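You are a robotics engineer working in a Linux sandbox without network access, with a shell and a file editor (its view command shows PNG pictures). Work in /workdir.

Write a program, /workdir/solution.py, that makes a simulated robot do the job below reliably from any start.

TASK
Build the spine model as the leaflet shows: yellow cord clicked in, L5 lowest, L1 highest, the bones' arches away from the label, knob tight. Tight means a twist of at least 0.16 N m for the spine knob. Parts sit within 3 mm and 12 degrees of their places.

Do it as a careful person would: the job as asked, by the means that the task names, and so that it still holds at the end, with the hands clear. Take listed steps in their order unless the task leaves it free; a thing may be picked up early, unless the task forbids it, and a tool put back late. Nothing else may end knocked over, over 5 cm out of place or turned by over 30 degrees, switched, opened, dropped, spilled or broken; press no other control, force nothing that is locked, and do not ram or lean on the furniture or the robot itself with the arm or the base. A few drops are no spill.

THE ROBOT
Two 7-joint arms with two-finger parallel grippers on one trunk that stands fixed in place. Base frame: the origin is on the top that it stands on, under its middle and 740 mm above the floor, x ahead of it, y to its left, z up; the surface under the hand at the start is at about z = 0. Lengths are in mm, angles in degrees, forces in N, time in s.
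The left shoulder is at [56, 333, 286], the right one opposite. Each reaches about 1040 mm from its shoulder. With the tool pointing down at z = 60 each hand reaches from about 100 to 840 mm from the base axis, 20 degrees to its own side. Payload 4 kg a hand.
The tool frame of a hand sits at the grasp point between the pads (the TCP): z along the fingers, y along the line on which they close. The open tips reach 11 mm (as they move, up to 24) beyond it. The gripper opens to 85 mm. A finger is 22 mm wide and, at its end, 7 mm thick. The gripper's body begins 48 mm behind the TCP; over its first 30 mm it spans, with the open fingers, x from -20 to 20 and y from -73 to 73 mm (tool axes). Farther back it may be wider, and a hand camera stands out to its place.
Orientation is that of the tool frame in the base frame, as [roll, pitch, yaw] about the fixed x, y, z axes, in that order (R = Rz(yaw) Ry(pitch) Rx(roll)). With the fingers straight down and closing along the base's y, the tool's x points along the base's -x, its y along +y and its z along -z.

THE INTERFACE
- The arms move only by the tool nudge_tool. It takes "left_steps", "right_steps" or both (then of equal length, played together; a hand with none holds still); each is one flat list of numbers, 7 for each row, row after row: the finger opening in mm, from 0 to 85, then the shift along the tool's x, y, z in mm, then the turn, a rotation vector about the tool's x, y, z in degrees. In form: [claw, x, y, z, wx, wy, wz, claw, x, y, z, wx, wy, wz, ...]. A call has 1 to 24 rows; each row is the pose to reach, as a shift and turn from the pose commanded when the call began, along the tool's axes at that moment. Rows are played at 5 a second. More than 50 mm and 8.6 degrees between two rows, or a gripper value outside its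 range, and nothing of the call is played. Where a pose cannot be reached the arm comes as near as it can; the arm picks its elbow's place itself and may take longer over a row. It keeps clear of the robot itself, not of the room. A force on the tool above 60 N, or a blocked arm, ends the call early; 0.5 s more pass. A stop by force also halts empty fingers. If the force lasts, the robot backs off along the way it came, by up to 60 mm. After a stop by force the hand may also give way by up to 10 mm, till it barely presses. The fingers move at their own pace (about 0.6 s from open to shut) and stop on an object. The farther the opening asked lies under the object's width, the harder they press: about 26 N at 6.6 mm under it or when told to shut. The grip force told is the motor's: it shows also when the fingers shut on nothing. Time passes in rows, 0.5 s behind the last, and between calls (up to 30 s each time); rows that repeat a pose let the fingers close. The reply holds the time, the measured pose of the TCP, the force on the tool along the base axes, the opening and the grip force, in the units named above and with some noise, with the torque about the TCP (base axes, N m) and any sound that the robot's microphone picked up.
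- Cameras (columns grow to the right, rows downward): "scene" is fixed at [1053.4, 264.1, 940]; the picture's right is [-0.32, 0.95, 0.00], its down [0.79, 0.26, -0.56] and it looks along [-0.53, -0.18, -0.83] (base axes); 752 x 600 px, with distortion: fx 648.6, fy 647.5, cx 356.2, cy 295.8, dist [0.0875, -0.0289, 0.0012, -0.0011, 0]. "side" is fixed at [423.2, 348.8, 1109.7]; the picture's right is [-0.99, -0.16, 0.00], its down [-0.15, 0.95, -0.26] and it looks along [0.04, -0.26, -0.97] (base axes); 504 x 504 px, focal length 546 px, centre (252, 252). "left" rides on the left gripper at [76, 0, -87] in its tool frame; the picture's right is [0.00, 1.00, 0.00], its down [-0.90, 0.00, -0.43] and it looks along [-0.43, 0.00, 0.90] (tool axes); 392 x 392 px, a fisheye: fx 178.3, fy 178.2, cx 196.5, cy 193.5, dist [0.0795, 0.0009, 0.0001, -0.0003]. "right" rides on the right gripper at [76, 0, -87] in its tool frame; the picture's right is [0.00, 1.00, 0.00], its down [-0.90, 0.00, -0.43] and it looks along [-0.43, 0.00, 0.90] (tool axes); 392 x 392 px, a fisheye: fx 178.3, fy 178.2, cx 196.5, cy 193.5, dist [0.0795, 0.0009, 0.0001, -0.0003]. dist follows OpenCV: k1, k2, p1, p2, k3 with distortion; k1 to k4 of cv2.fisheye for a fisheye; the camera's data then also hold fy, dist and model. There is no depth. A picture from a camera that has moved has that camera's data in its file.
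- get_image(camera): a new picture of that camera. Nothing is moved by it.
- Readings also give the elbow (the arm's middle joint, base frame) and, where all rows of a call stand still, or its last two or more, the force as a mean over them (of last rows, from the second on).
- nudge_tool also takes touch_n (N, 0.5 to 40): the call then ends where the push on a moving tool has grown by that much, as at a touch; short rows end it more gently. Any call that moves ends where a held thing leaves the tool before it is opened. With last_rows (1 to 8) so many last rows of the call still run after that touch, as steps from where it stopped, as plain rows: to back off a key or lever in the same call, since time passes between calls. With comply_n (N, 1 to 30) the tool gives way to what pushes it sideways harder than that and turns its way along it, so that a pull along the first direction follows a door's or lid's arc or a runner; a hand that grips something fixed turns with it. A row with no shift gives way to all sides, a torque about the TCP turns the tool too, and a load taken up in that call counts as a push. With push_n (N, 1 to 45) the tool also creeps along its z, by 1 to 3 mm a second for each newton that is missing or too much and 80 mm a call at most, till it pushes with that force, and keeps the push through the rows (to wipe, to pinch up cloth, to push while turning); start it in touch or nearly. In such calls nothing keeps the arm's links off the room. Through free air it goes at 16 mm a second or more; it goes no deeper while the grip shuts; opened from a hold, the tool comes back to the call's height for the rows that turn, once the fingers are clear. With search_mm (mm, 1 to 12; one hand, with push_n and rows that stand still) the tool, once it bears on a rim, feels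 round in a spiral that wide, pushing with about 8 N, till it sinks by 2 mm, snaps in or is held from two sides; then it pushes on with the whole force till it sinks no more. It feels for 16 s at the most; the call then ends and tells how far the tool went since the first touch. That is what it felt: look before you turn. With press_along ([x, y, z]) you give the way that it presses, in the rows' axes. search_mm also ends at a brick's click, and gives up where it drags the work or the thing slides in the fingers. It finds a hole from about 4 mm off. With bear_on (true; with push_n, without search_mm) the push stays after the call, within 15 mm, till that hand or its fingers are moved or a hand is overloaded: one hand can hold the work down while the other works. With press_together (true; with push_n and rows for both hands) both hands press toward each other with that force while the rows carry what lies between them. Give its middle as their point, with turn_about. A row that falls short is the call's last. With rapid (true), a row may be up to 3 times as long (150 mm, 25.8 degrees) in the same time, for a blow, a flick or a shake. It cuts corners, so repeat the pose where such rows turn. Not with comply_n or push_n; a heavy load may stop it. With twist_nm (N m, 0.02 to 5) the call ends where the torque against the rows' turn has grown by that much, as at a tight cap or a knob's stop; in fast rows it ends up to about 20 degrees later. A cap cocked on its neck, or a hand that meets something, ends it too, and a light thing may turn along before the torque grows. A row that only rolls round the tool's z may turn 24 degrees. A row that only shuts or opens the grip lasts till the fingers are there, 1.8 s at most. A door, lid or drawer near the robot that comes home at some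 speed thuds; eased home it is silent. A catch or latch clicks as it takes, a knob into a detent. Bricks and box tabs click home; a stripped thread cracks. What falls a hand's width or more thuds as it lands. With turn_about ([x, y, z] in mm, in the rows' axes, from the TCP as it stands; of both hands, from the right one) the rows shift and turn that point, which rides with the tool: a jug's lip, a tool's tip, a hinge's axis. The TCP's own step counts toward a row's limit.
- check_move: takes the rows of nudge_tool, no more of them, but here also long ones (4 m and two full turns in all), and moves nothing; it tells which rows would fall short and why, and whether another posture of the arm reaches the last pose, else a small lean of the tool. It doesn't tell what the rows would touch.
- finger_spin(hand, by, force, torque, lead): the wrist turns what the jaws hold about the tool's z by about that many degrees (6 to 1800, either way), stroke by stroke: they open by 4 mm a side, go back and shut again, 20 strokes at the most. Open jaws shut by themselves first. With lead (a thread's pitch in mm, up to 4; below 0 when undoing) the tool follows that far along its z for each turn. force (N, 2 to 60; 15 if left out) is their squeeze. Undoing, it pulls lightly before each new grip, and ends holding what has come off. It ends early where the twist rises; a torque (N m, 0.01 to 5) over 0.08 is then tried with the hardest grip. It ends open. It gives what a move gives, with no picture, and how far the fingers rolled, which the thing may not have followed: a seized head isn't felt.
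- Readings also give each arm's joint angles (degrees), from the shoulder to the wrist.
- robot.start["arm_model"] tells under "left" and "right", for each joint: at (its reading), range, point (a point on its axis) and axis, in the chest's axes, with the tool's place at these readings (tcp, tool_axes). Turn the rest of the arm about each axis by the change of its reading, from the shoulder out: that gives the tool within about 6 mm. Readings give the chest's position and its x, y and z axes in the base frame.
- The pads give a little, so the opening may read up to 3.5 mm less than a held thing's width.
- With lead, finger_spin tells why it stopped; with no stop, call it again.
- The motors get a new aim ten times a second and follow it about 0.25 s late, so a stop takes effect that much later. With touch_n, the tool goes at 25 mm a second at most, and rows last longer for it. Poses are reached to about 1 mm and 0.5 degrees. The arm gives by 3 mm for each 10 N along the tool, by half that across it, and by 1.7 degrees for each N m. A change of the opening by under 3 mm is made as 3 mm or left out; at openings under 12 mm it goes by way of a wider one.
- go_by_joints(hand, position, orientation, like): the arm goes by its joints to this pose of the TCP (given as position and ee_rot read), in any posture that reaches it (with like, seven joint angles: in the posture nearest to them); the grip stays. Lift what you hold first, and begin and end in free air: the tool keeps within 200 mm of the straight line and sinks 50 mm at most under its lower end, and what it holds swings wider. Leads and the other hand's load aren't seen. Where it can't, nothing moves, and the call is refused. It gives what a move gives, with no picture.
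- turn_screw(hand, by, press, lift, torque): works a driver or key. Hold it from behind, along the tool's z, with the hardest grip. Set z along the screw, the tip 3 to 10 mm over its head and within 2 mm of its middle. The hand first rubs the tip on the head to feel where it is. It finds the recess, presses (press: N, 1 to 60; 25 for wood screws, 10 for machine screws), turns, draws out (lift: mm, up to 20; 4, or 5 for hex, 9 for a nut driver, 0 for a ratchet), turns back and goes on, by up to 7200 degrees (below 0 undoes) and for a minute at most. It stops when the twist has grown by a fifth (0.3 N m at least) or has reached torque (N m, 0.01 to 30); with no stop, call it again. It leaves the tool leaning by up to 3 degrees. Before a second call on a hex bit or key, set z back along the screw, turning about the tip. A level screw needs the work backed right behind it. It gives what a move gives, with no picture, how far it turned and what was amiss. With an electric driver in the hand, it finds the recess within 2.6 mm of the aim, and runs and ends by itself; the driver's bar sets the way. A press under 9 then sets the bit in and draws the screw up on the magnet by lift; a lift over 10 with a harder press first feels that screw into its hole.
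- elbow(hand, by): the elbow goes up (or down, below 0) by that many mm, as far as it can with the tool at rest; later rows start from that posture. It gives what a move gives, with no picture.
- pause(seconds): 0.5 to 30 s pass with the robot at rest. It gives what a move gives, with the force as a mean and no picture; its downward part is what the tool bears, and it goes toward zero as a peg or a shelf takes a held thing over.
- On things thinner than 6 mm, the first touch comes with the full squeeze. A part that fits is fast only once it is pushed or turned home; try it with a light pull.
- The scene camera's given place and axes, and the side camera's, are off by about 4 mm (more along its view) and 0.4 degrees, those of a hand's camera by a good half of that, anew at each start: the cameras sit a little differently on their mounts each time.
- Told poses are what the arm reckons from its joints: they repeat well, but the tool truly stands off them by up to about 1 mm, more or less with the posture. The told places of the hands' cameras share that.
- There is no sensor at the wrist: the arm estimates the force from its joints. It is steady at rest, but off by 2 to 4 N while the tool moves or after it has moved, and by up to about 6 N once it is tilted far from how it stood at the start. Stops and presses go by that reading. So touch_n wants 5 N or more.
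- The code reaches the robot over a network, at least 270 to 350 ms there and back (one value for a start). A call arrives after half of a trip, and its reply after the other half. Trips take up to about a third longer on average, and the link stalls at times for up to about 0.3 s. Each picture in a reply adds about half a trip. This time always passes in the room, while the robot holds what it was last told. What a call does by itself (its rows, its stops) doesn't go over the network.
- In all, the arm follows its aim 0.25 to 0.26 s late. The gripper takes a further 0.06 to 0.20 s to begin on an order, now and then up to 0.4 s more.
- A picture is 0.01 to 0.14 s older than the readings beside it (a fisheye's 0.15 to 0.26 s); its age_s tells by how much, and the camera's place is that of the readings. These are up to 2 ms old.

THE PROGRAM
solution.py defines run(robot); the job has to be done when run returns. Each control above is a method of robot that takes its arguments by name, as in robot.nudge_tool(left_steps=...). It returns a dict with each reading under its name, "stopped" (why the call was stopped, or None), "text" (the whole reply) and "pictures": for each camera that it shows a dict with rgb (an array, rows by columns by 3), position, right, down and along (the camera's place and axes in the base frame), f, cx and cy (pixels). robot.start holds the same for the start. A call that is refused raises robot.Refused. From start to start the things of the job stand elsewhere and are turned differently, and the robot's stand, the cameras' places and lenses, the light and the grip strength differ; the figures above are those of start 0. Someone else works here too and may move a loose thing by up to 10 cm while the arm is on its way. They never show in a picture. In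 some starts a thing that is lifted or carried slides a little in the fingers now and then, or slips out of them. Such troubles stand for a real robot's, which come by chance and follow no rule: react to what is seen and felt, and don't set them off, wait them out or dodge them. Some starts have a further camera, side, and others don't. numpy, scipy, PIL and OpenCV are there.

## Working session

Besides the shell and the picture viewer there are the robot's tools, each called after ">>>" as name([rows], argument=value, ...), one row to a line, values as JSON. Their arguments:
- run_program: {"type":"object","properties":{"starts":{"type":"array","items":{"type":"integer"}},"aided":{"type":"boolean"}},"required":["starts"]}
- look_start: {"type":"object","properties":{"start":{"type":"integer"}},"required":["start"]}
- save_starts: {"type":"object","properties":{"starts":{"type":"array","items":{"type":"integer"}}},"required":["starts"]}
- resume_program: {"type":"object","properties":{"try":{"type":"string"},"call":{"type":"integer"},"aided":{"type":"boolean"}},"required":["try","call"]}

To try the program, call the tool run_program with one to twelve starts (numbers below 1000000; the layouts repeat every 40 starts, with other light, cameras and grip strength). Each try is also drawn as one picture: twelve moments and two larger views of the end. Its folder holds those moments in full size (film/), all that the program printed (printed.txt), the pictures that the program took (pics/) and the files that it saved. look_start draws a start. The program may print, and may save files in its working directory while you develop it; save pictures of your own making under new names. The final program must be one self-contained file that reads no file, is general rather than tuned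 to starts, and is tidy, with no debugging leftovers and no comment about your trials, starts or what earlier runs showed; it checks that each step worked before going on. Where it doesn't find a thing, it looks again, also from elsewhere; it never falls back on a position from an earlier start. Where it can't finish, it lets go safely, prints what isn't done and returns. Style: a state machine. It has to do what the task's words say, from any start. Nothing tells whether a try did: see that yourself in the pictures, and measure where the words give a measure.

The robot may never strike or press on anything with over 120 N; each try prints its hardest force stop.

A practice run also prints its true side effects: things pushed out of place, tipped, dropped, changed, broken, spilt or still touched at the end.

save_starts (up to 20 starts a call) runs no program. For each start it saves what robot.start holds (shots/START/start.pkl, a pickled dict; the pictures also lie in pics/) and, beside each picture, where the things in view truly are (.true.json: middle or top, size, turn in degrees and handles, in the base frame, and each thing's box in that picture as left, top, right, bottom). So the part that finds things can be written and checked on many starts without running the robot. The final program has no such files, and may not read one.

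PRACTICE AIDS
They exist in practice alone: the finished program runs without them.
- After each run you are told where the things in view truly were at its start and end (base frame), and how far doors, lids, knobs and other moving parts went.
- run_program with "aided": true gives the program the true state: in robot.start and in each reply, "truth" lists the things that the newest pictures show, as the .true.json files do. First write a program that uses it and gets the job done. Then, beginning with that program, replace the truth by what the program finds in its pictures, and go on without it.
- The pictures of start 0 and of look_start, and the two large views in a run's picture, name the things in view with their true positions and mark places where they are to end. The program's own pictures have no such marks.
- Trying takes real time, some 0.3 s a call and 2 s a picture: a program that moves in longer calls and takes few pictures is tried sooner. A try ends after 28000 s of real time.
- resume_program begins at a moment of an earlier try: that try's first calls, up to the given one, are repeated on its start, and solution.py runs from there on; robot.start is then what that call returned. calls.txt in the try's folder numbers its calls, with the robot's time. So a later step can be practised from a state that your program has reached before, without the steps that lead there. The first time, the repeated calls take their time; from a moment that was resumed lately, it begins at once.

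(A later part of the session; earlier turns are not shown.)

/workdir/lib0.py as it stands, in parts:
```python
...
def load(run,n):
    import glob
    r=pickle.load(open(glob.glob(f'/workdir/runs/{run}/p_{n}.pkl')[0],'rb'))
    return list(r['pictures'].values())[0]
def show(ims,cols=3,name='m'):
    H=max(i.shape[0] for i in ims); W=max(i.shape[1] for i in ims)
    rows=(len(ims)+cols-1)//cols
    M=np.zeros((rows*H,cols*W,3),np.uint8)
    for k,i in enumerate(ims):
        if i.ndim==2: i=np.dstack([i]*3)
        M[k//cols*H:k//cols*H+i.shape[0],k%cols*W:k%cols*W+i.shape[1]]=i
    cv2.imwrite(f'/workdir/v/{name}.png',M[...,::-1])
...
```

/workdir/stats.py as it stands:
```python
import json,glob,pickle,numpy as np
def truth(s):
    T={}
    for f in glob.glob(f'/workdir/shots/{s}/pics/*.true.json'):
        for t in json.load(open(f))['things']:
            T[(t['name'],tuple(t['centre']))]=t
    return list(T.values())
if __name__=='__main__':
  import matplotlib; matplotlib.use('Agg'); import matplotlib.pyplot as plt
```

View /workdir/v/m.png

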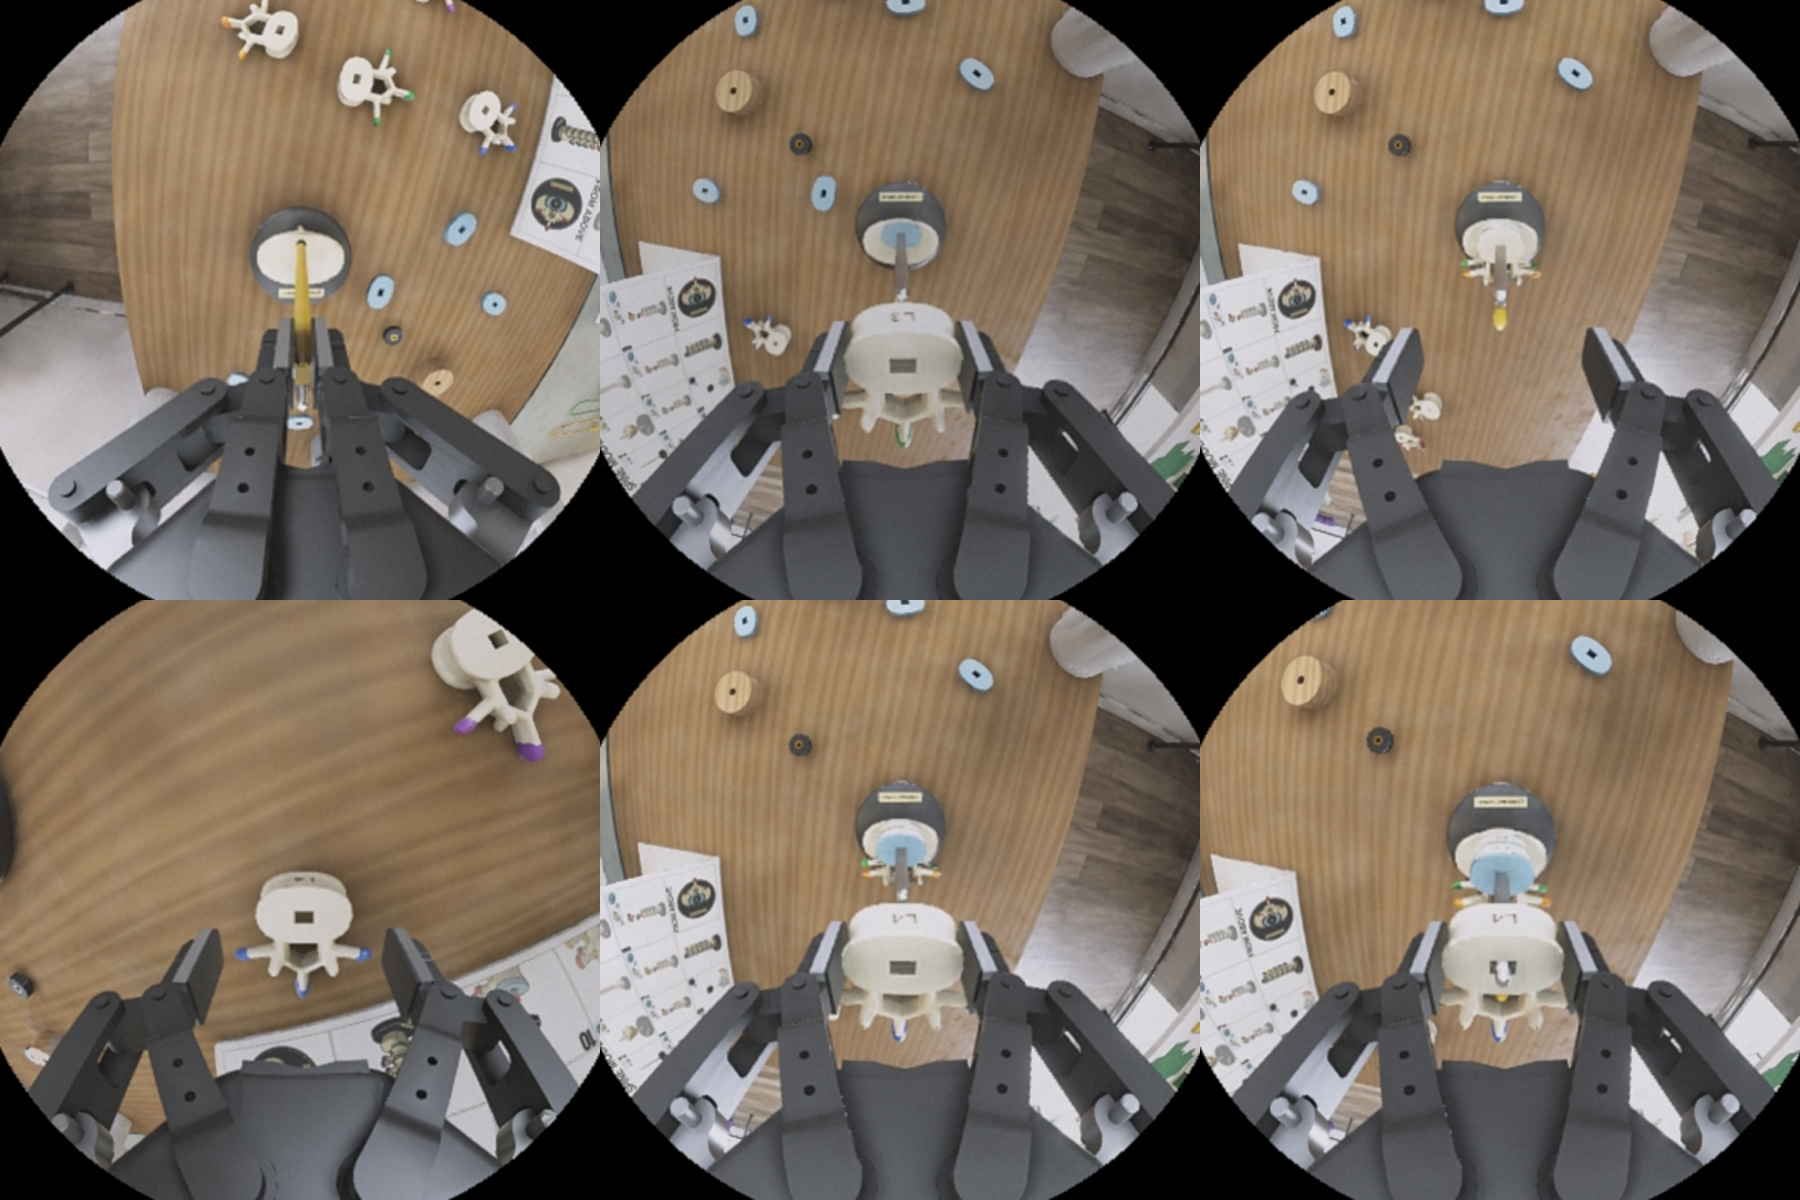

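```bash
cd /workdir
mkdir -p src; cat > src/10_motion.py <<'E'
import cv2
import numpy as np
from scipy import ndimage
from scipy.optimize import least_squares, linear_sum_assignment
from scipy.spatial.transform import Rotation

UP = np.array([0.0, 0.0, 1.0])
FINGERS_DOWN = np.diag([-1.0, 1.0, -1.0])
CAMERA_IN_TOOL = np.array([76.0, 0.0, -87.0])
TRAVEL_Z = 305.0


def turn(axis, degrees):
    return Rotation.from_euler(axis, degrees, degrees=True).as_matrix()


def heading(degrees):
    return np.array([np.cos(np.radians(degrees)), np.sin(np.radians(degrees)), 0.0])


def bearing(vector):
    return float(np.degrees(np.arctan2(vector[1], vector[0])))


def wrap(degrees, period=360.0):
    return (degrees + period / 2) % period - period / 2


def at(point, z):
    return np.array([point[0], point[1], z], float)


def apart(a, b):
    return float(np.hypot(a[0] - b[0], a[1] - b[1]))


class Setback(Exception):
    """A step did not work; the state machine decides how to go on."""


class Pose:
    """A tool pose. The camera looks along yaw; a positive tilt swings the fingers that way."""

    def __init__(self, p, yaw, tilt=0.0):
        self.p, self.yaw, self.tilt = np.array(p, float), float(yaw), float(tilt)
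        self.R = turn("z", yaw) @ turn("y", -tilt) @ FINGERS_DOWN

    def moved(self, shift):
        return Pose(self.p + shift, self.yaw, self.tilt)

    def level(self, z):
        return Pose(at(self.p, z), self.yaw, self.tilt)


class Arm:
    """One arm. Keeps track of the commanded pose and plays paths as rows."""

    def __init__(self, robot, name):
        self.robot, self.name = robot, name
        self.sign = 1 if name == "left" else -1
        model = robot.start["arm_model"][name]
        joints = np.array(model["point"]) + robot.start["chest position"]
        self.shoulder = at(joints[0], joints[1][2])
        self.span = np.linalg.norm(joints[3] - joints[1]) + np.linalg.norm(joints[5] - joints[3]) - 8
        self.hand_length = np.linalg.norm(np.array(model["tcp"]) - model["point"][5])
        self.reply = robot.start
        self.opening = 85.0
        self.mount = np.zeros(6)
        self.calibrated = False
        self.pose = None
        self.adopt()

    def read(self, name):
        return np.array(self.reply[f"{self.name}_{name}"], float)

    def measured(self):
        return self.read("position"), turn("xyz", self.read("ee_rot"))

    def adopt(self):
        """Takes the measured pose as the commanded one."""
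        p, self.R = self.measured()
        yaw = bearing(self.R[:, 1]) - 90
        tilt = np.degrees(np.arctan2(self.R[:, 2] @ heading(yaw), -self.R[2, 2]))
        roll = 155 - self.read("joint angles")[6]
        expected = bearing(p - self.shoulder) + self.sign * roll
        self.pose = Pose(p, expected + wrap(yaw - expected), tilt)

    def roll(self, pose):
        """How far the wrist is wound: 0 with the camera toward the shoulder, usable up to about 320."""
        return self.sign * (pose.yaw - bearing(pose.p - self.shoulder))

    def wound(self, pose):
        """The same pose with its yaw on the turn that the wrist can take."""
        roll = self.roll(pose)
        return Pose(pose.p, pose.yaw + self.sign * (wrap(roll - 150) + 150 - roll), pose.tilt)

    def stretch(self, pose):
        """Distance from shoulder to wrist."""
        return float(np.linalg.norm(pose.p - self.hand_length * pose.R[:, 2] - self.shoulder))

    def above(self, pose, z=TRAVEL_Z):
        """The pose raised to z, drawn toward the shoulder as far as the reach demands."""
        pose = pose.level(z)
        inward = -heading(bearing(pose.p - self.shoulder))
        for _ in range(80):
            if self.stretch(pose) < self.span - 12:
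                break
            pose = pose.moved(5 * inward)
        return pose

    def line(self, a, b, step=45.0):
        n = int(np.ceil(max(np.linalg.norm(b.p - a.p) / step,
                            np.hypot(b.yaw - a.yaw, b.tilt - a.tilt) / 8.2, 1)))
        return [Pose(a.p + t * (b.p - a.p), a.yaw + t * (b.yaw - a.yaw), a.tilt + t * (b.tilt - a.tilt))
                for t in np.arange(1, n + 1) / n]

    def arc(self, a, b):
        """A swing about the shoulder."""
        ends = np.array([[apart(q.p, self.shoulder), bearing(q.p - self.shoulder), q.p[2], q.yaw, q.tilt]
                         for q in (a, b)])
        change = ends[1] - ends[0]
        length = np.linalg.norm([change[0], np.radians(change[1]) * ends[:, 0].max(), change[2]])
        n = int(np.ceil(max(length / 45, np.hypot(change[3], change[4]) / 8.2, 1)))
        steps = [ends[0] + t * change for t in np.arange(1, n + 1) / n]
        return [Pose(at(self.shoulder, z) + r * heading(az), yaw, tilt) for r, az, z, yaw, tilt in steps]

    def route(self, a, b):
        """Up to travel height, across, and down to b."""
        top_a = self.above(a, max(a.p[2], TRAVEL_Z))
        top_b = self.above(b, max(b.p[2], TRAVEL_Z))
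        path = self.line(a, top_a) if np.linalg.norm(top_a.p - a.p) > 3 else []
        path += self.arc(top_a, top_b)
        return path + (self.line(top_b, b) if np.linalg.norm(top_b.p - b.p) > 0.1 else [])

    def rows(self, path):
        rows = []
        for q in path:
            spin = Rotation.from_matrix(self.R.T @ q.R).as_rotvec(degrees=True)
            rows += [self.opening, *(self.R.T @ (q.p - self.pose.p)), *spin]
        return {f"{self.name}_steps": [float(v) for v in rows]}

    def can(self, path):
        """Asks the robot whether the arm can follow the path from where it is."""
        if len(path) > 24:
            path = [path[int(round(i))] for i in np.linspace(0, len(path) - 1, 25)[1:]]
        try:
            return "fall short" not in self.robot.check_move(**self.rows(path))["text"]
        except self.robot.Refused:
            return False

    def follow(self, path, opening=None, rest=1, **options):
        """Plays a path. Returns False where it ended early."""
        if opening is not None:
            self.opening = float(opening)
        path = list(path) + [path[-1]] * rest
        self.sounds = ""
        for first in range(0, len(path), 24):
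            part = path[first:first + 24]
            self.reply = self.robot.nudge_tool(**self.rows(part), **options)
            self.sounds += self.reply.get("heard", "")
            if self.reply["stopped"] or "out of reach" in self.reply["text"] or "push_n" in options:
                self.adopt()
                return False
            self.pose, self.R = part[-1], part[-1].R
        return True

    def go(self, pose, step=45.0, **options):
        return self.follow(self.line(self.pose, pose, step), **options)

    def travel(self, pose, **options):
        if not self.follow(self.route(self.pose, pose), **options):
            raise Setback(f"the {self.name} arm did not get where it was sent")

    def grip(self, opening):
        self.follow([self.pose], opening=opening, rest=2)
        return float(self.read("gripper_width"))
E
cat > solution.py <<'E'
exec(open('/workdir/src/10_motion.py').read())
import pickle
def run(robot):
    L,R=Arm(robot,'left'),Arm(robot,'right')
    D=[]
    T=robot.start['truth']
    def pic(a,tag):
        r=robot.get_image(camera=a.name)
        D.append(dict(tag=tag,arm=a.name,pic=r['pictures'][a.name],truth=r['truth'],tool=a.measured(),joints=a.read('joint angles')))
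        return r
    def park(a): a.travel(a.wound(Pose([230,a.sign*520,340],a.sign*120)))
    try:
        for a in (L,R): a.go(a.pose.level(max(a.pose.p[2],330)))
        park(R)
        for p,y,t in (([240,40,330],180,0),([500,40,330],180,0),([650,100,305],165,-25),([420,-50,330],90,0)):
            a=L; a.travel(a.wound(Pose(p,y,t))); r=pic(a,'survey'); T=T+r['truth']; print(a.read('joint angles'),a.read('elbow'))
        T=list({(t['name'],tuple(t['centre'])):t for t in T}.values())
        tall=[t for t in T if t['name'] in('spine stand','yellow nerve cord')]
        def room(t): return min([apart(t['centre'],u['centre']) for u in tall if u is not t]+[t['centre'][1]+300 if t['centre'][0]>300 else 999, apart(t['centre'],[0,0]),apart(t['centre'],[60,330]),apart(t['centre'],[60,-330])])
        for a in (L,R):
            if a is R: park(L)
            C=[t for t in T if t['name']=='spinal disc' and 300<apart(t['centre'],a.shoulder)<680]
            c=max(C,key=room); print('cal',c['centre'],room(c))
            if room(c)<125: continue
            az=bearing(c['centre']-a.shoulder)
            a.travel(Pose(at(c['centre'],200),az+a.sign*30)); pic(a,'cal')
            for k in range(3):
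                a.go(Pose(at(c['centre'],65),az+a.sign*(30+120*k))); pic(a,'cal')
            a.go(a.pose.level(200)); pic(a,'cal')
            if a is R: continue
            for t in T:
                if t['name'] in('vertebra','sacrum','spine knob') and room(t)>125 and 300<apart(t['centre'],a.shoulder)<700:
                    az=bearing(t['centre']-a.shoulder)
                    q=Pose(at(t['centre'],90)-30*heading(az),az+180)
                    a.travel(q); pic(a,t['name'])
            st=[t for t in T if t['name']=='spine stand'][0]
            for y in (st['yaw']+90,st['yaw']-90):
                q=a.wound(Pose(at(st['centre'],305)+70*heading(y)+90*heading(y+90),y))
                if a.can(a.route(a.pose,q)): a.travel(q); pic(a,'rod')
        R.go(R.pose.level(300))
    finally:
        pickle.dump(D,open('data.pkl','wb'))
E
```

```text
(no output)
```

>>> run_program(starts=[0,3,6,10,100012,2007], aided=true)

```text
start 0: the program ran to its end; ended at 92 s after 46 calls; force stops 0; side effects: none; picture: runs/010_start0/film.png
truly, at the start (base frame, mm): spine stand middle [375.0, 121.0, 121.0], turned -82.0 degrees; sacrum middle [240.0, 53.0, 18.0], turned -172.0 degrees; spinal disc middle [69.0, 83.0, 5.0], turned -74.0 degrees; vertebra middle [744.0, 7.0, 15.0], turned -169.0 degrees; spinal disc middle [98.0, -134.0, 5.0], turned -164.0 degrees; vertebra middle [582.0, -87.0, 15.0], turned 155.0 degrees; spinal disc middle [153.0, 187.0, 5.0], turned 62.0 degrees; vertebra middle [584.0, 65.0, 15.0], turned 180.0 degrees; spinal disc middle [445.0, -80.0, 5.0], turned 148.0 degrees; vertebra middle [633.0, 202.0, 15.0], turned -12.0 degrees; spinal disc middle [347.0, -183.0, 5.0], turned -108.0 degrees; vertebra middle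 [871.0, -19.0, 15.0], turned -45.0 degrees; spinal disc middle [341.0, 9.0, 5.0], turned -4.0 degrees; yellow nerve cord middle [209.0, -122.0, 96.0], turned -87.0 degrees; spine knob middle [277.0, -28.0, 8.0], turned 160.0 degrees; leaflet middle [657.0, -276.0, 133.0], turned 176.0 degrees
truly, at the end (base frame, mm): spine stand middle [375.0, 121.0, 121.0], turned -82.0 degrees; sacrum middle [240.0, 53.0, 18.0], turned -172.0 degrees; spinal disc middle [69.0, 83.0, 5.0], turned -74.0 degrees; vertebra middle [744.0, 7.0, 15.0], turned -169.0 degrees; spinal disc middle [98.0, -134.0, 5.0], turned -164.0 degrees; vertebra middle [582.0, -87.0, 15.0], turned 155.0 degrees; spinal disc middle [153.0, 187.0, 5.0], turned 62.0 degrees; vertebra middle [584.0, 65.0, 15.0], turned 180.0 degrees; spinal disc middle [445.0, -80.0, 5.0], turned 148.0 degrees; vertebra middle [633.0, 202.0, 15.0], turned -12.0 degrees; spinal disc middle [347.0, -183.0, 5.0], turned -108.0 degrees; vertebra middle [871.0, -19.0, 15.0], turned -45.0 degrees; spinal disc middle [341.0, 9.0, 5.0], turned -4.0 degrees; yellow nerve cord middle [209.0, -122.0, 96.0], turned -87.0 degrees; spine knob middle [277.0, -28.0, 8.0], turned 160.0 degrees; leaflet middle [657.0, -276.0, 133.0], turned 176.0 degrees
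[ 16.7   8.1 -47.1  96.3   6.1  78.3 -64.6] [114. 321. 703.]
[ 14.   35.4 -40.1  60.3  21.9  91.2 -47.9] [295.  278.9 631.1]
[ -0.4  33.8 -41.5  74.1  33.9  57.7 -29.2] [290.9 338.9 638.1]
[ 20.1  40.4 -60.1  61.2  34.5  94.7  20.3] [315.  246.1 610. ]
cal [445.0, -80.0, 5.0] 212.84031572989173
cal [445.0, -80.0, 5.0] 212.84031572989173

start 3: the program ran to its end; ended at 101 s after 48 calls; force stops 0; side effects: none; picture: runs/010_start3/film.png
truly, at the start (base frame, mm): spine stand middle [340.0, -75.0, 121.0], turned 99.0 degrees; sacrum middle [300.0, 207.0, 18.0], turned 8.0 degrees; spinal disc middle [135.0, -241.0, 5.0], turned 52.0 degrees; vertebra middle [714.0, 183.0, 15.0], turned -51.0 degrees; spinal disc middle [152.0, 212.0, 5.0], turned -92.0 degrees; vertebra middle [549.0, 17.0, 15.0], turned -23.0 degrees; spinal disc middle [425.0, 183.0, 5.0], turned 113.0 degrees; vertebra middle [532.0, 193.0, 15.0], turned -132.0 degrees; spinal disc middle [76.0, 120.0, 5.0], turned -139.0 degrees; vertebra middle [494.0, -113.0, 15.0], turned 94.0 degrees; spinal disc middle [51.0, -222.0, 5.0], turned -137.0 degrees; vertebra middle [802.0, 41.0, 15.0], turned -16.0 degrees; spinal disc middle [371.0, 91.0, 5.0], turned -9.0 degrees; yellow nerve cord middle [155.0, 28.0, 96.0], turned -69.0 degrees; spine knob middle [235.0, 20.0, 8.0], turned 88.0 degrees; cord block middle [155.0, 28.0, 16.0], turned -159.0 degrees
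truly, at the end (base frame, mm): spine stand middle [340.0, -75.0, 121.0], turned 99.0 degrees; sacrum middle [300.0, 207.0, 18.0], turned 8.0 degrees; spinal disc middle [135.0, -241.0, 5.0], turned 52.0 degrees; vertebra middle [714.0, 183.0, 15.0], turned -51.0 degrees; spinal disc middle [152.0, 212.0, 5.0], turned -92.0 degrees; vertebra middle [549.0, 17.0, 15.0], turned -23.0 degrees; spinal disc middle [425.0, 183.0, 5.0], turned 113.0 degrees; vertebra middle [532.0, 193.0, 15.0], turned -132.0 degrees; spinal disc middle [76.0, 120.0, 5.0], turned -139.0 degrees; vertebra middle [494.0, -113.0, 15.0], turned 94.0 degrees; spinal disc middle [51.0, -222.0, 5.0], turned -137.0 degrees; vertebra middle [802.0, 41.0, 15.0], turned -16.0 degrees; spinal disc middle [371.0, 91.0, 5.0], turned -9.0 degrees; yellow nerve cord middle [155.0, 28.0, 96.0], turned -69.0 degrees; spine knob middle [235.0, 20.0, 8.0], turned 88.0 degrees; cord block middle [155.0, 28.0, 16.0], turned -159.0 degrees
[ 39.4   5.6 -20.8  96.8   2.2  78.1 -60.6] [ 92.9 310.  705. ]
[ 26.6  31.2 -13.   60.9   6.9  88.6 -37.9] [256.1 237.9 646. ]
[ 14.8  29.  -13.5  74.4  13.7  53.4 -16.4] [257.  282.9 654. ]
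[ 29.9  33.3 -33.3  61.6  17.8  89.6  31.3] [260.8 222.2 639. ]
cal [425.0, 183.0, 5.0] 271.64130760986995
cal [425.0, 183.0, 5.0] 271.64130760986995

start 6: the program ran to its end; ended at 96 s after 47 calls; force stops 0; side effects: none; picture: runs/010_start6/film.png
truly, at the start (base frame, mm): spine stand middle [429.0, -26.0, 121.0], turned 178.0 degrees; sacrum middle [395.0, 153.0, 18.0], turned 83.0 degrees; spinal disc middle [253.0, 109.0, 5.0], turned 16.0 degrees; vertebra middle [720.0, 84.0, 15.0], turned 10.0 degrees; spinal disc middle [320.0, -157.0, 5.0], turned -121.0 degrees; vertebra middle [722.0, -73.0, 15.0], turned -148.0 degrees; spinal disc middle [124.0, 100.0, 5.0], turned 67.0 degrees; vertebra middle [584.0, 61.0, 15.0], turned -167.0 degrees; spinal disc middle [265.0, 202.0, 5.0], turned 147.0 degrees; vertebra middle [595.0, -55.0, 15.0], turned -170.0 degrees; spinal disc middle [521.0, 168.0, 5.0], turned -119.0 degrees; vertebra middle [877.0, -85.0, 15.0], turned -58.0 degrees; spinal disc middle [222.0, 0.0, 5.0], turned -47.0 degrees; yellow nerve cord middle [181.0, -105.0, 96.0], turned -60.0 degrees; spine knob middle [299.0, 40.0, 8.0], turned 127.0 degrees; leaflet middle [620.0, -288.0, 133.0], turned 178.0 degrees
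truly, at the end (base frame, mm): spine stand middle [429.0, -26.0, 121.0], turned 178.0 degrees; sacrum middle [395.0, 153.0, 18.0], turned 83.0 degrees; spinal disc middle [253.0, 109.0, 5.0], turned 16.0 degrees; vertebra middle [720.0, 84.0, 15.0], turned 10.0 degrees; spinal disc middle [320.0, -157.0, 5.0], turned -121.0 degrees; vertebra middle [722.0, -73.0, 15.0], turned -148.0 degrees; spinal disc middle [124.0, 100.0, 5.0], turned 67.0 degrees; vertebra middle [584.0, 61.0, 15.0], turned -167.0 degrees; spinal disc middle [265.0, 202.0, 5.0], turned 147.0 degrees; vertebra middle [595.0, -55.0, 15.0], turned -170.0 degrees; spinal disc middle [521.0, 168.0, 5.0], turned -119.0 degrees; vertebra middle [877.0, -85.0, 15.0], turned -58.0 degrees; spinal disc middle [222.0, 0.0, 5.0], turned -47.0 degrees; yellow nerve cord middle [181.0, -105.0, 96.0], turned -60.0 degrees; spine knob middle [299.0, 40.0, 8.0], turned 127.0 degrees; cord block middle [181.0, -105.0, 16.0], turned -150.0 degrees
[ 40.4   5.3 -19.4  97.1   1.8  77.8 -60. ] [ 92.  311.  705.1]
[ 27.1  31.  -11.8  61.1   6.   88.4 -37.3] [254.1 237.1 647. ]
[ 15.5  28.7 -12.2  75.1  12.8  52.6 -15.7] [255.  281.9 656.1]
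[ 30.2  33.1 -32.2  61.6  17.   89.5  32. ] [260.1 220.9 640. ]
cal [521.0, 168.0, 5.0] 214.7091055358389
cal [265.0, 202.0, 5.0] 241.6795398870165

start 10: the program ran to its end; ended at 108 s after 52 calls; force stops 0; side effects: none; picture: runs/010_start10/film.png
truly, at the start (base frame, mm): spine stand middle [440.0, 30.0, 121.0], turned 180.0 degrees; sacrum middle [374.0, -105.0, 18.0], turned 110.0 degrees; spinal disc middle [234.0, 178.0, 5.0], turned 53.0 degrees; vertebra middle [499.0, 170.0, 15.0], turned 78.0 degrees; spinal disc middle [216.0, -18.0, 5.0], turned -176.0 degrees; vertebra middle [584.0, 41.0, 15.0], turned -12.0 degrees; spinal disc middle [328.0, 8.0, 5.0], turned 29.0 degrees; vertebra middle [660.0, 217.0, 15.0], turned 121.0 degrees; spinal disc middle [67.0, 88.0, 5.0], turned 136.0 degrees; vertebra middle [572.0, -82.0, 15.0], turned -89.0 degrees; spinal disc middle [282.0, -114.0, 5.0], turned -129.0 degrees; vertebra middle [772.0, -120.0, 15.0], turned -103.0 degrees; spinal disc middle [322.0, 117.0, 5.0], turned 49.0 degrees; yellow nerve cord middle [139.0, -36.0, 96.0], turned -70.0 degrees; spine knob middle [244.0, 89.0, 8.0], turned -91.0 degrees; leaflet middle [700.0, -304.0, 133.0], turned -180.0 degrees
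truly, at the end (base frame, mm): spine stand middle [440.0, 30.0, 121.0], turned 180.0 degrees; sacrum middle [374.0, -105.0, 18.0], turned 110.0 degrees; spinal disc middle [234.0, 178.0, 5.0], turned 53.0 degrees; vertebra middle [499.0, 170.0, 15.0], turned 78.0 degrees; spinal disc middle [216.0, -18.0, 5.0], turned -176.0 degrees; vertebra middle [584.0, 41.0, 15.0], turned -12.0 degrees; spinal disc middle [328.0, 8.0, 5.0], turned 29.0 degrees; vertebra middle [660.0, 217.0, 15.0], turned 121.0 degrees; spinal disc middle [67.0, 88.0, 5.0], turned 136.0 degrees; vertebra middle [572.0, -82.0, 15.0], turned -89.0 degrees; spinal disc middle [282.0, -114.0, 5.0], turned -129.0 degrees; vertebra middle [772.0, -120.0, 15.0], turned -103.0 degrees; spinal disc middle [322.0, 117.0, 5.0], turned 49.0 degrees; yellow nerve cord middle [139.0, -36.0, 96.0], turned -70.0 degrees; spine knob middle [244.0, 89.0, 8.0], turned -91.0 degrees; cord block middle [139.0, -36.0, 16.0], turned -160.0 degrees
[ 38.7   5.6 -21.4  96.9   2.2  77.9 -60.5] [ 94.1 310.2 704.9]
[ 26.2  31.2 -13.6  61.    7.   88.5 -38. ] [257.  238.9 646.1]
[ 14.1  28.9 -14.3  74.8  13.7  52.9 -16.1] [257.1 286.  654.8]
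[ 29.6  33.6 -33.8  61.4  17.9  89.7  31.2] [263.  221.9 637.9]
cal [282.0, -114.0, 5.0] 162.88953311984167
cal [234.0, 178.0, 5.0] 231.0411218809327

start 100012: the program ran to its end; ended at 99 s after 49 calls; force stops 0; side effects: none; picture: runs/010_start100012/film.png
truly, at the start (base frame, mm): spine stand middle [391.0, 104.0, 121.0], turned 93.0 degrees; sacrum middle [136.0, 239.0, 18.0], turned 84.0 degrees; spinal disc middle [278.0, 165.0, 5.0], turned 151.0 degrees; vertebra middle [318.0, -117.0, 15.0], turned -9.0 degrees; spinal disc middle [406.0, -49.0, 5.0], turned 81.0 degrees; vertebra middle [676.0, 161.0, 15.0], turned -33.0 degrees; spinal disc middle [142.0, -167.0, 5.0], turned 106.0 degrees; vertebra middle [530.0, 35.0, 15.0], turned -72.0 degrees; spinal disc middle [152.0, 103.0, 5.0], turned -111.0 degrees; vertebra middle [515.0, -101.0, 15.0], turned 171.0 degrees; spinal disc middle [285.0, -207.0, 5.0], turned -176.0 degrees; vertebra middle [680.0, 32.0, 15.0], turned 100.0 degrees; spinal disc middle [269.0, 86.0, 5.0], turned 38.0 degrees; yellow nerve cord middle [181.0, 7.0, 96.0], turned -118.0 degrees; spine knob middle [105.0, -26.0, 8.0], turned -6.0 degrees; leaflet middle [621.0, -303.0, 133.0], turned -179.0 degrees
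truly, at the end (base frame, mm): spine stand middle [391.0, 104.0, 121.0], turned 93.0 degrees; sacrum middle [136.0, 239.0, 18.0], turned 84.0 degrees; spinal disc middle [278.0, 165.0, 5.0], turned 151.0 degrees; vertebra middle [318.0, -117.0, 15.0], turned -9.0 degrees; spinal disc middle [406.0, -49.0, 5.0], turned 81.0 degrees; vertebra middle [676.0, 161.0, 15.0], turned -33.0 degrees; spinal disc middle [142.0, -167.0, 5.0], turned 106.0 degrees; vertebra middle [530.0, 35.0, 15.0], turned -72.0 degrees; spinal disc middle [152.0, 103.0, 5.0], turned -111.0 degrees; vertebra middle [515.0, -101.0, 15.0], turned 171.0 degrees; spinal disc middle [285.0, -207.0, 5.0], turned -176.0 degrees; vertebra middle [680.0, 32.0, 15.0], turned 100.0 degrees; spinal disc middle [269.0, 86.0, 5.0], turned 38.0 degrees; yellow nerve cord middle [181.0, 7.0, 96.0], turned -118.0 degrees; spine knob middle [105.0, -26.0, 8.0], turned -6.0 degrees; cord block middle [181.0, 7.0, 16.0], turned 152.0 degrees
[ 41.5   5.4 -18.4  97.    2.   77.9 -60.2] [ 92.2 309.  704.9]
[ 27.4  31.  -10.9  61.    5.4  88.5 -36.9] [254.  236.1 647. ]
[ 15.9  28.6 -11.5  74.9  12.3  52.7 -15.2] [253.9 280.  655.9]
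[ 30.7  33.2 -31.5  61.3  16.5  89.6  32.1] [258.9 220.1 640. ]
cal [285.0, -207.0, 5.0] 237.9327636119078
cal [406.0, -49.0, 5.0] 153.73353570382747

start 2007: the program ran to its end; ended at 94 s after 44 calls; force stops 0; side effects: none; picture: runs/010_start2007/film.png
truly, at the start (base frame, mm): spine stand middle [488.0, 38.0, 121.0], turned -171.0 degrees; sacrum middle [130.0, 76.0, 18.0], turned 134.0 degrees; spinal disc middle [621.0, -80.0, 5.0], turned 113.0 degrees; vertebra middle [486.0, 202.0, 15.0], turned 92.0 degrees; spinal disc middle [331.0, 3.0, 5.0], turned 133.0 degrees; vertebra middle [755.0, -34.0, 15.0], turned 84.0 degrees; spinal disc middle [289.0, -244.0, 5.0], turned -21.0 degrees; vertebra middle [723.0, 84.0, 15.0], turned 107.0 degrees; spinal disc middle [305.0, -92.0, 5.0], turned -152.0 degrees; vertebra middle [505.0, -115.0, 15.0], turned -161.0 degrees; spinal disc middle [280.0, 221.0, 5.0], turned 117.0 degrees; vertebra middle [849.0, 97.0, 15.0], turned -172.0 degrees; spinal disc middle [291.0, 85.0, 5.0], turned -5.0 degrees; yellow nerve cord middle [226.0, -61.0, 96.0], turned -89.0 degrees; spine knob middle [152.0, -105.0, 8.0], turned -73.0 degrees; leaflet middle [686.0, -284.0, 133.0], turned 180.0 degrees
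truly, at the end (base frame, mm): spine stand middle [488.0, 38.0, 121.0], turned -171.0 degrees; sacrum middle [130.0, 76.0, 18.0], turned 134.0 degrees; spinal disc middle [621.0, -80.0, 5.0], turned 113.0 degrees; vertebra middle [486.0, 202.0, 15.0], turned 92.0 degrees; spinal disc middle [331.0, 3.0, 5.0], turned 133.0 degrees; vertebra middle [755.0, -34.0, 15.0], turned 84.0 degrees; spinal disc middle [289.0, -244.0, 5.0], turned -21.0 degrees; vertebra middle [723.0, 84.0, 15.0], turned 107.0 degrees; spinal disc middle [305.0, -92.0, 5.0], turned -152.0 degrees; vertebra middle [505.0, -115.0, 15.0], turned -161.0 degrees; spinal disc middle [182.0, 221.0, 5.0], turned 108.0 degrees; vertebra middle [849.0, 97.0, 15.0], turned -172.0 degrees; spinal disc middle [291.0, 85.0, 5.0], turned -5.0 degrees; yellow nerve cord middle [226.0, -61.0, 96.0], turned -89.0 degrees; spine knob middle [152.0, -105.0, 8.0], turned -73.0 degrees; cord block middle [226.0, -61.0, 16.0], turned -179.0 degrees
[ 39.6   5.5 -20.2  96.9   1.8  78.  -60.1] [ 93.  310.2 705.1]
[ 26.6  31.2 -12.5  60.9   6.3  88.7 -37.6] [256.  237.9 647.1]
[ 15.   28.7 -13.   74.9  13.2  52.8 -15.9] [254.9 283.1 655.9]
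[ 30.3  33.3 -32.7  61.4  17.5  89.9  31.4] [260.  220.2 639. ]
cal [289.0, -244.0, 5.0] 193.54069339547175
cal [280.0, 221.0, 5.0] 245.52189311749777
```

```bash
cd /workdir; cat >> lib0.py <<'E'
def data(run):
    import glob
    return pickle.load(open(glob.glob(f'/workdir/runs/{run}/data.pkl')[0],'rb'))
E
python3 -c "
from lib0 import *
X,Y,Z=np.eye(3)
ims=[]
for s in (3,100012,2007):
    D=data(f'010_start{s}')
    ims+=[cv2.resize(d['pic']['rgb'],(360,360)) for d in D if d['tag']=='survey'][:3]
    r=[d['pic']['rgb'] for d in D if d['tag']=='rod']
    ims+=[cv2.resize(i[60:300,70:310],(360,360),interpolation=cv2.INTER_CUBIC) for i in (r+r)[:2]]
show(ims,5)
"
```

```text
(no output)
```

View /workdir/v/m.png

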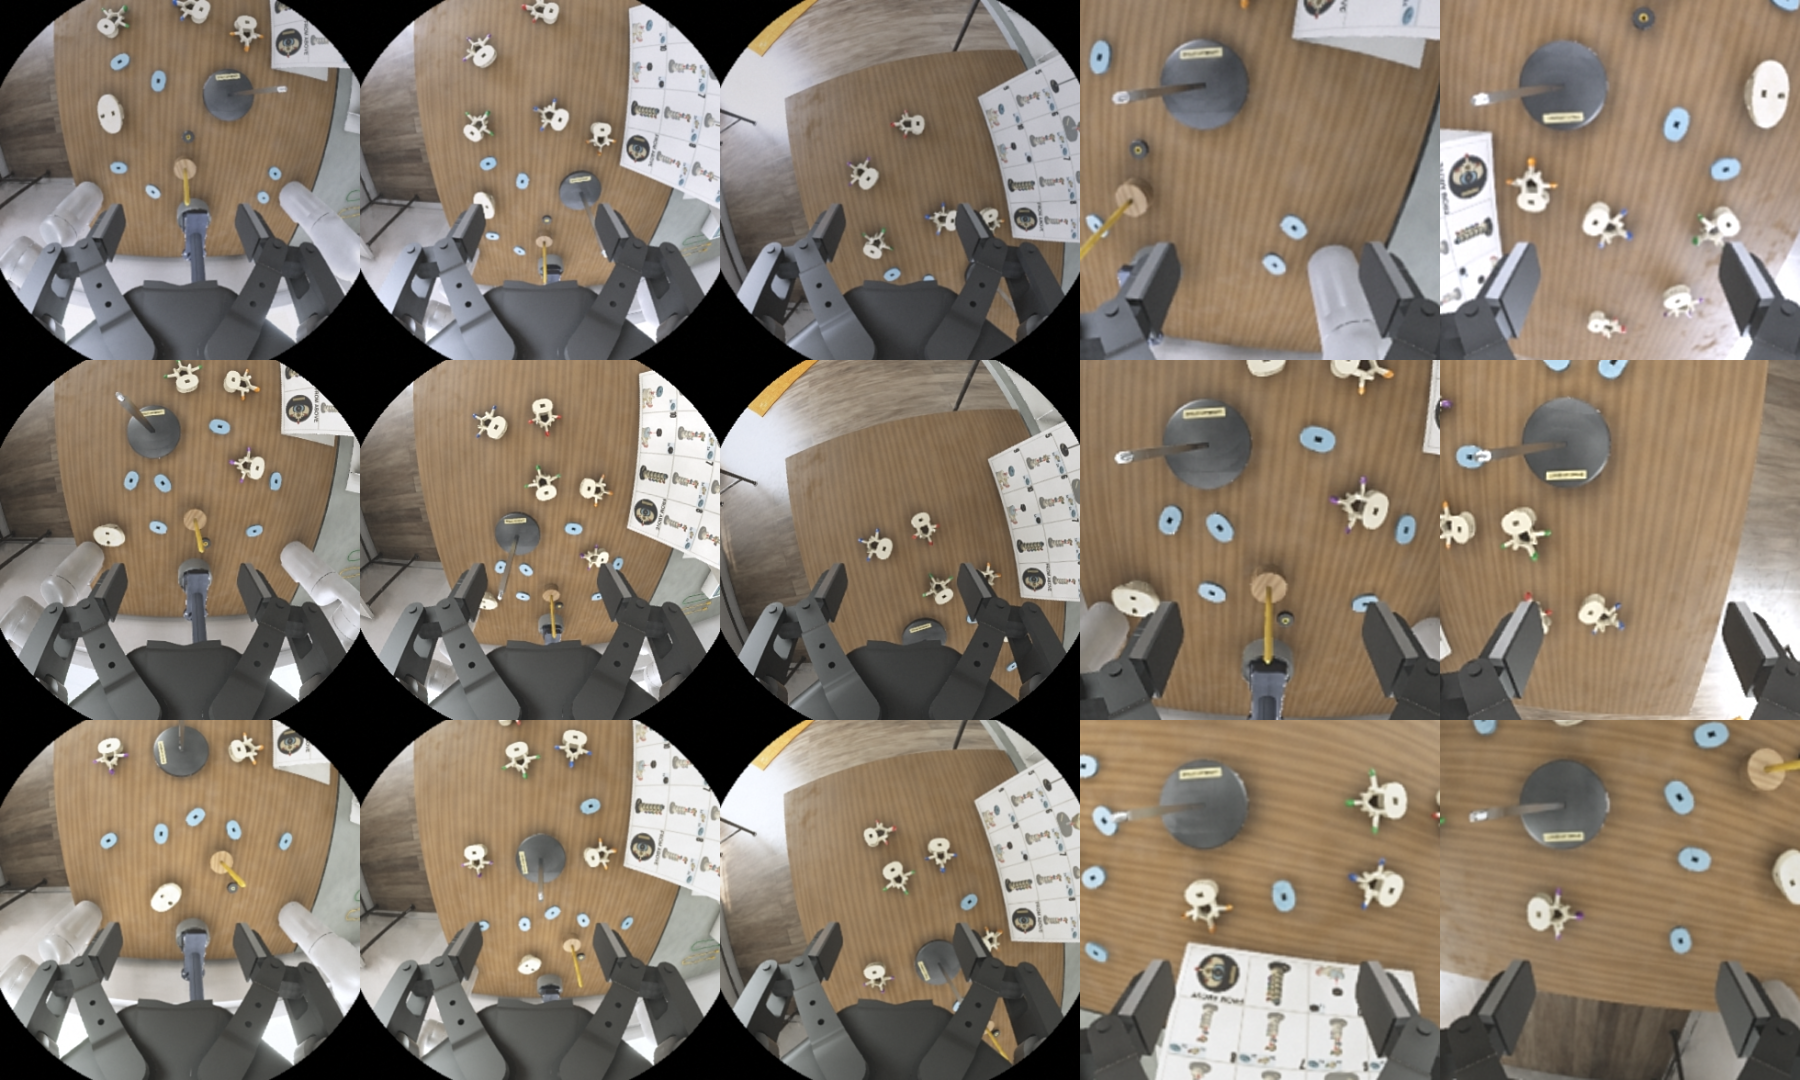

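```bash
cd /workdir; cat > src/20_picture.py <<'E'


class Picture:
    """A hand camera's picture, with its lens, its corrected mount and colours relative to the table."""

    def __init__(self, data, mount):
        self.data = data
        self.rgb = np.asarray(data["rgb"], np.float32)
        self.focal = np.array([data["f"], data.get("fy", data["f"])])
        self.centre = np.array([data["cx"], data["cy"]])
        self.remount(mount)
        v, u = np.mgrid[:self.rgb.shape[0], :self.rgb.shape[1]]
        self.pixels = np.dstack([u, v]).astype(float)
        lit = ndimage.binary_erosion(self.rgb.max(2) > 6, iterations=3)
        du, dv = u - self.centre[0], v - self.centre[1]
        self.clear = lit & ((dv < 22) | ((np.abs(du) < 56) & (dv < 102)))
        ground = self.hit(self.pixels, 0.0)
        with np.errstate(invalid="ignore"):
            front = (np.abs(ground[..., 0] - 500) < 500) & (np.abs(ground[..., 1] - 50) < 260)
        log = np.log(cv2.GaussianBlur(self.rgb, (0, 0), 0.6) + 6)
        colour = np.dstack([log[..., 0] - log[..., 1], log[..., 2] - log[..., 1], log[..., 1]])
        sample = colour[self.clear & front] if (self.clear & front).sum() > 500 else colour[self.clear]
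        warmth = sample[:, 0] - sample[:, 1]
        self.table = np.median(sample[warmth >= np.percentile(warmth, 30)], axis=0)
        self.red, self.blue, self.light = np.moveaxis(colour - self.table, 2, 0).astype(np.float32)

    def remount(self, mount):
        axes = np.array([self.data["right"], self.data["down"], self.data["along"]]).T
        self.position = self.data["position"] + axes @ mount[:3]
        self.axes = axes @ Rotation.from_rotvec(mount[3:], degrees=True).as_matrix()

    def bend(self, angle):
        k = self.data["dist"]
        a2 = angle * angle
        return angle * (1 + a2 * (k[0] + a2 * (k[1] + a2 * (k[2] + a2 * k[3]))))

    def project(self, points):
        d = (points - self.position) @ self.axes
        r = np.hypot(d[..., 0], d[..., 1]) + 1e-9
        return self.centre + self.focal * d[..., :2] * (self.bend(np.arctan2(r, d[..., 2])) / r)[..., None]

    def rays(self, pixels):
        d = (np.asarray(pixels, float) - self.centre) / self.focal
        r = np.hypot(d[..., 0], d[..., 1]) + 1e-9
        angles = np.linspace(0, 1.6, 400)
        angle = np.interp(r, self.bend(angles), angles)
        return np.concatenate([d * (np.sin(angle) / r)[..., None], np.cos(angle)[..., None]], -1) @ self.axes.T

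    def hit(self, pixels, z):
        """Where the pixels' rays meet the level plane z; NaN where they don't."""
        d = self.rays(pixels)
        t = np.where(d[..., 2] < -0.05, (z - self.position[2]) / np.minimum(d[..., 2], -0.05), np.nan)
        return self.position + d * t[..., None]

    def sample(self, image, points, outside=0.0):
        uv = self.project(points)
        return ndimage.map_coordinates(image, [uv[..., 1], uv[..., 0]], order=1, cval=outside)
E
cat > dev.py <<'E'
import glob,pickle,sys
import lib0
from lib0 import show,data,ortho
for f in sorted(glob.glob('/workdir/src/*.py')):
    exec(compile(open(f).read(),f,'exec'))
X,Y=np.eye(3)[:2]
E
python3 - <<'E'
from dev import *
from stats import truth
S={}
for s in list(range(40))+[41, 82, 123, 164, 205, 1006, 2007, 5008, 10009, 20010, 50011, 100012, 300013, 500014, 700015, 900016, 999977, 4018, 6019, 8020]:
    d=pickle.load(open(f'shots/{s}/start.pkl','rb')); T=truth(s)
    for h in('left','right'):
        P=Picture(d['pictures'][h],np.zeros(6))
        S.setdefault('table',[]).append(P.table)
        for t in T:
            c=np.array(t['centre']);R=turn('z',t['yaw'])
            for n,o in {'spinal disc':[[14,0,9]],'vertebra':[[14,-25,24]],'sacrum':[[20,0,36]],'spine stand':[[30,30,20],[0,-45,20]],'yellow nerve cord':[[0,0,100]],'spine knob':[[10,0,15]]}.get(t['name'],[]) and [(t['name']+str(i),o) for i,o in enumerate({'spinal disc':[[14,0,9]],'vertebra':[[14,-25,24]],'sacrum':[[20,0,36]],'spine stand':[[30,30,20],[0,-45,20]],'yellow nerve cord':[[0,0,100]],'spine knob':[[10,0,15]]}[t['name']])]:
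                p=(at(c,0)+R@o)[None]
                if P.sample(P.clear.astype(float),p)[0]>.99 and apart(p[0],P.position)<300:
                    S.setdefault(n,[]).append([P.sample(m,p)[0] for m in(P.red,P.blue,P.light)])
        for p in np.random.rand(30,3)*[600,400,0]+[200,-130,0]:
            if min(apart(p,t['centre']) for t in T)>80 and P.sample(P.clear.astype(float),p[None])[0]>.99: S.setdefault('wood',[]).append([P.sample(m,p[None])[0] for m in(P.red,P.blue,P.light)])
for k,v in S.items():
    v=np.array(v); print(k,len(v),np.round(np.percentile(v,[3,20,50,80,97],axis=0).T,2).tolist())
E
```

```text
table 120 [[0.15, 0.19, 0.22, 0.24, 0.27], [-0.34, -0.31, -0.28, -0.26, -0.22], [4.54, 4.81, 4.92, 5.0, 5.09]]
spine stand0 95 [[-0.22, -0.21, -0.2, -0.19, -0.12], [0.21, 0.27, 0.28, 0.29, 0.31], [-0.4, -0.33, -0.27, -0.2, -0.09]]
spine stand1 95 [[-0.2, -0.19, -0.17, -0.16, -0.1], [0.01, 0.08, 0.12, 0.15, 0.19], [-0.34, 0.23, 0.34, 0.41, 0.49]]
spinal disc0 407 [[-0.38, -0.36, -0.34, -0.31, -0.27], [0.3, 0.34, 0.36, 0.37, 0.38], [0.37, 0.41, 0.44, 0.48, 0.55]]
wood 804 [[-0.06, -0.02, -0.01, 0.0, 0.02], [-0.03, -0.01, 0.02, 0.05, 0.11], [-0.09, -0.02, 0.03, 0.08, 0.16]]
sacrum0 55 [[-0.24, -0.2, -0.19, -0.17, -0.15], [0.14, 0.21, 0.24, 0.26, 0.3], [0.48, 0.52, 0.55, 0.6, 0.69]]
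vertebra0 147 [[-0.25, -0.2, -0.19, -0.17, -0.15], [0.14, 0.2, 0.24, 0.26, 0.3], [0.47, 0.51, 0.56, 0.62, 0.71]]
yellow nerve cord0 46 [[-0.11, -0.07, -0.02, -0.01, 0.01], [-0.65, -0.53, -0.45, -0.36, -0.2], [0.09, 0.15, 0.24, 0.34, 0.39]]
spine knob0 67 [[-0.19, -0.17, -0.15, -0.12, -0.08], [0.04, 0.14, 0.2, 0.25, 0.27], [-0.51, -0.43, -0.32, -0.22, -0.04]]
```

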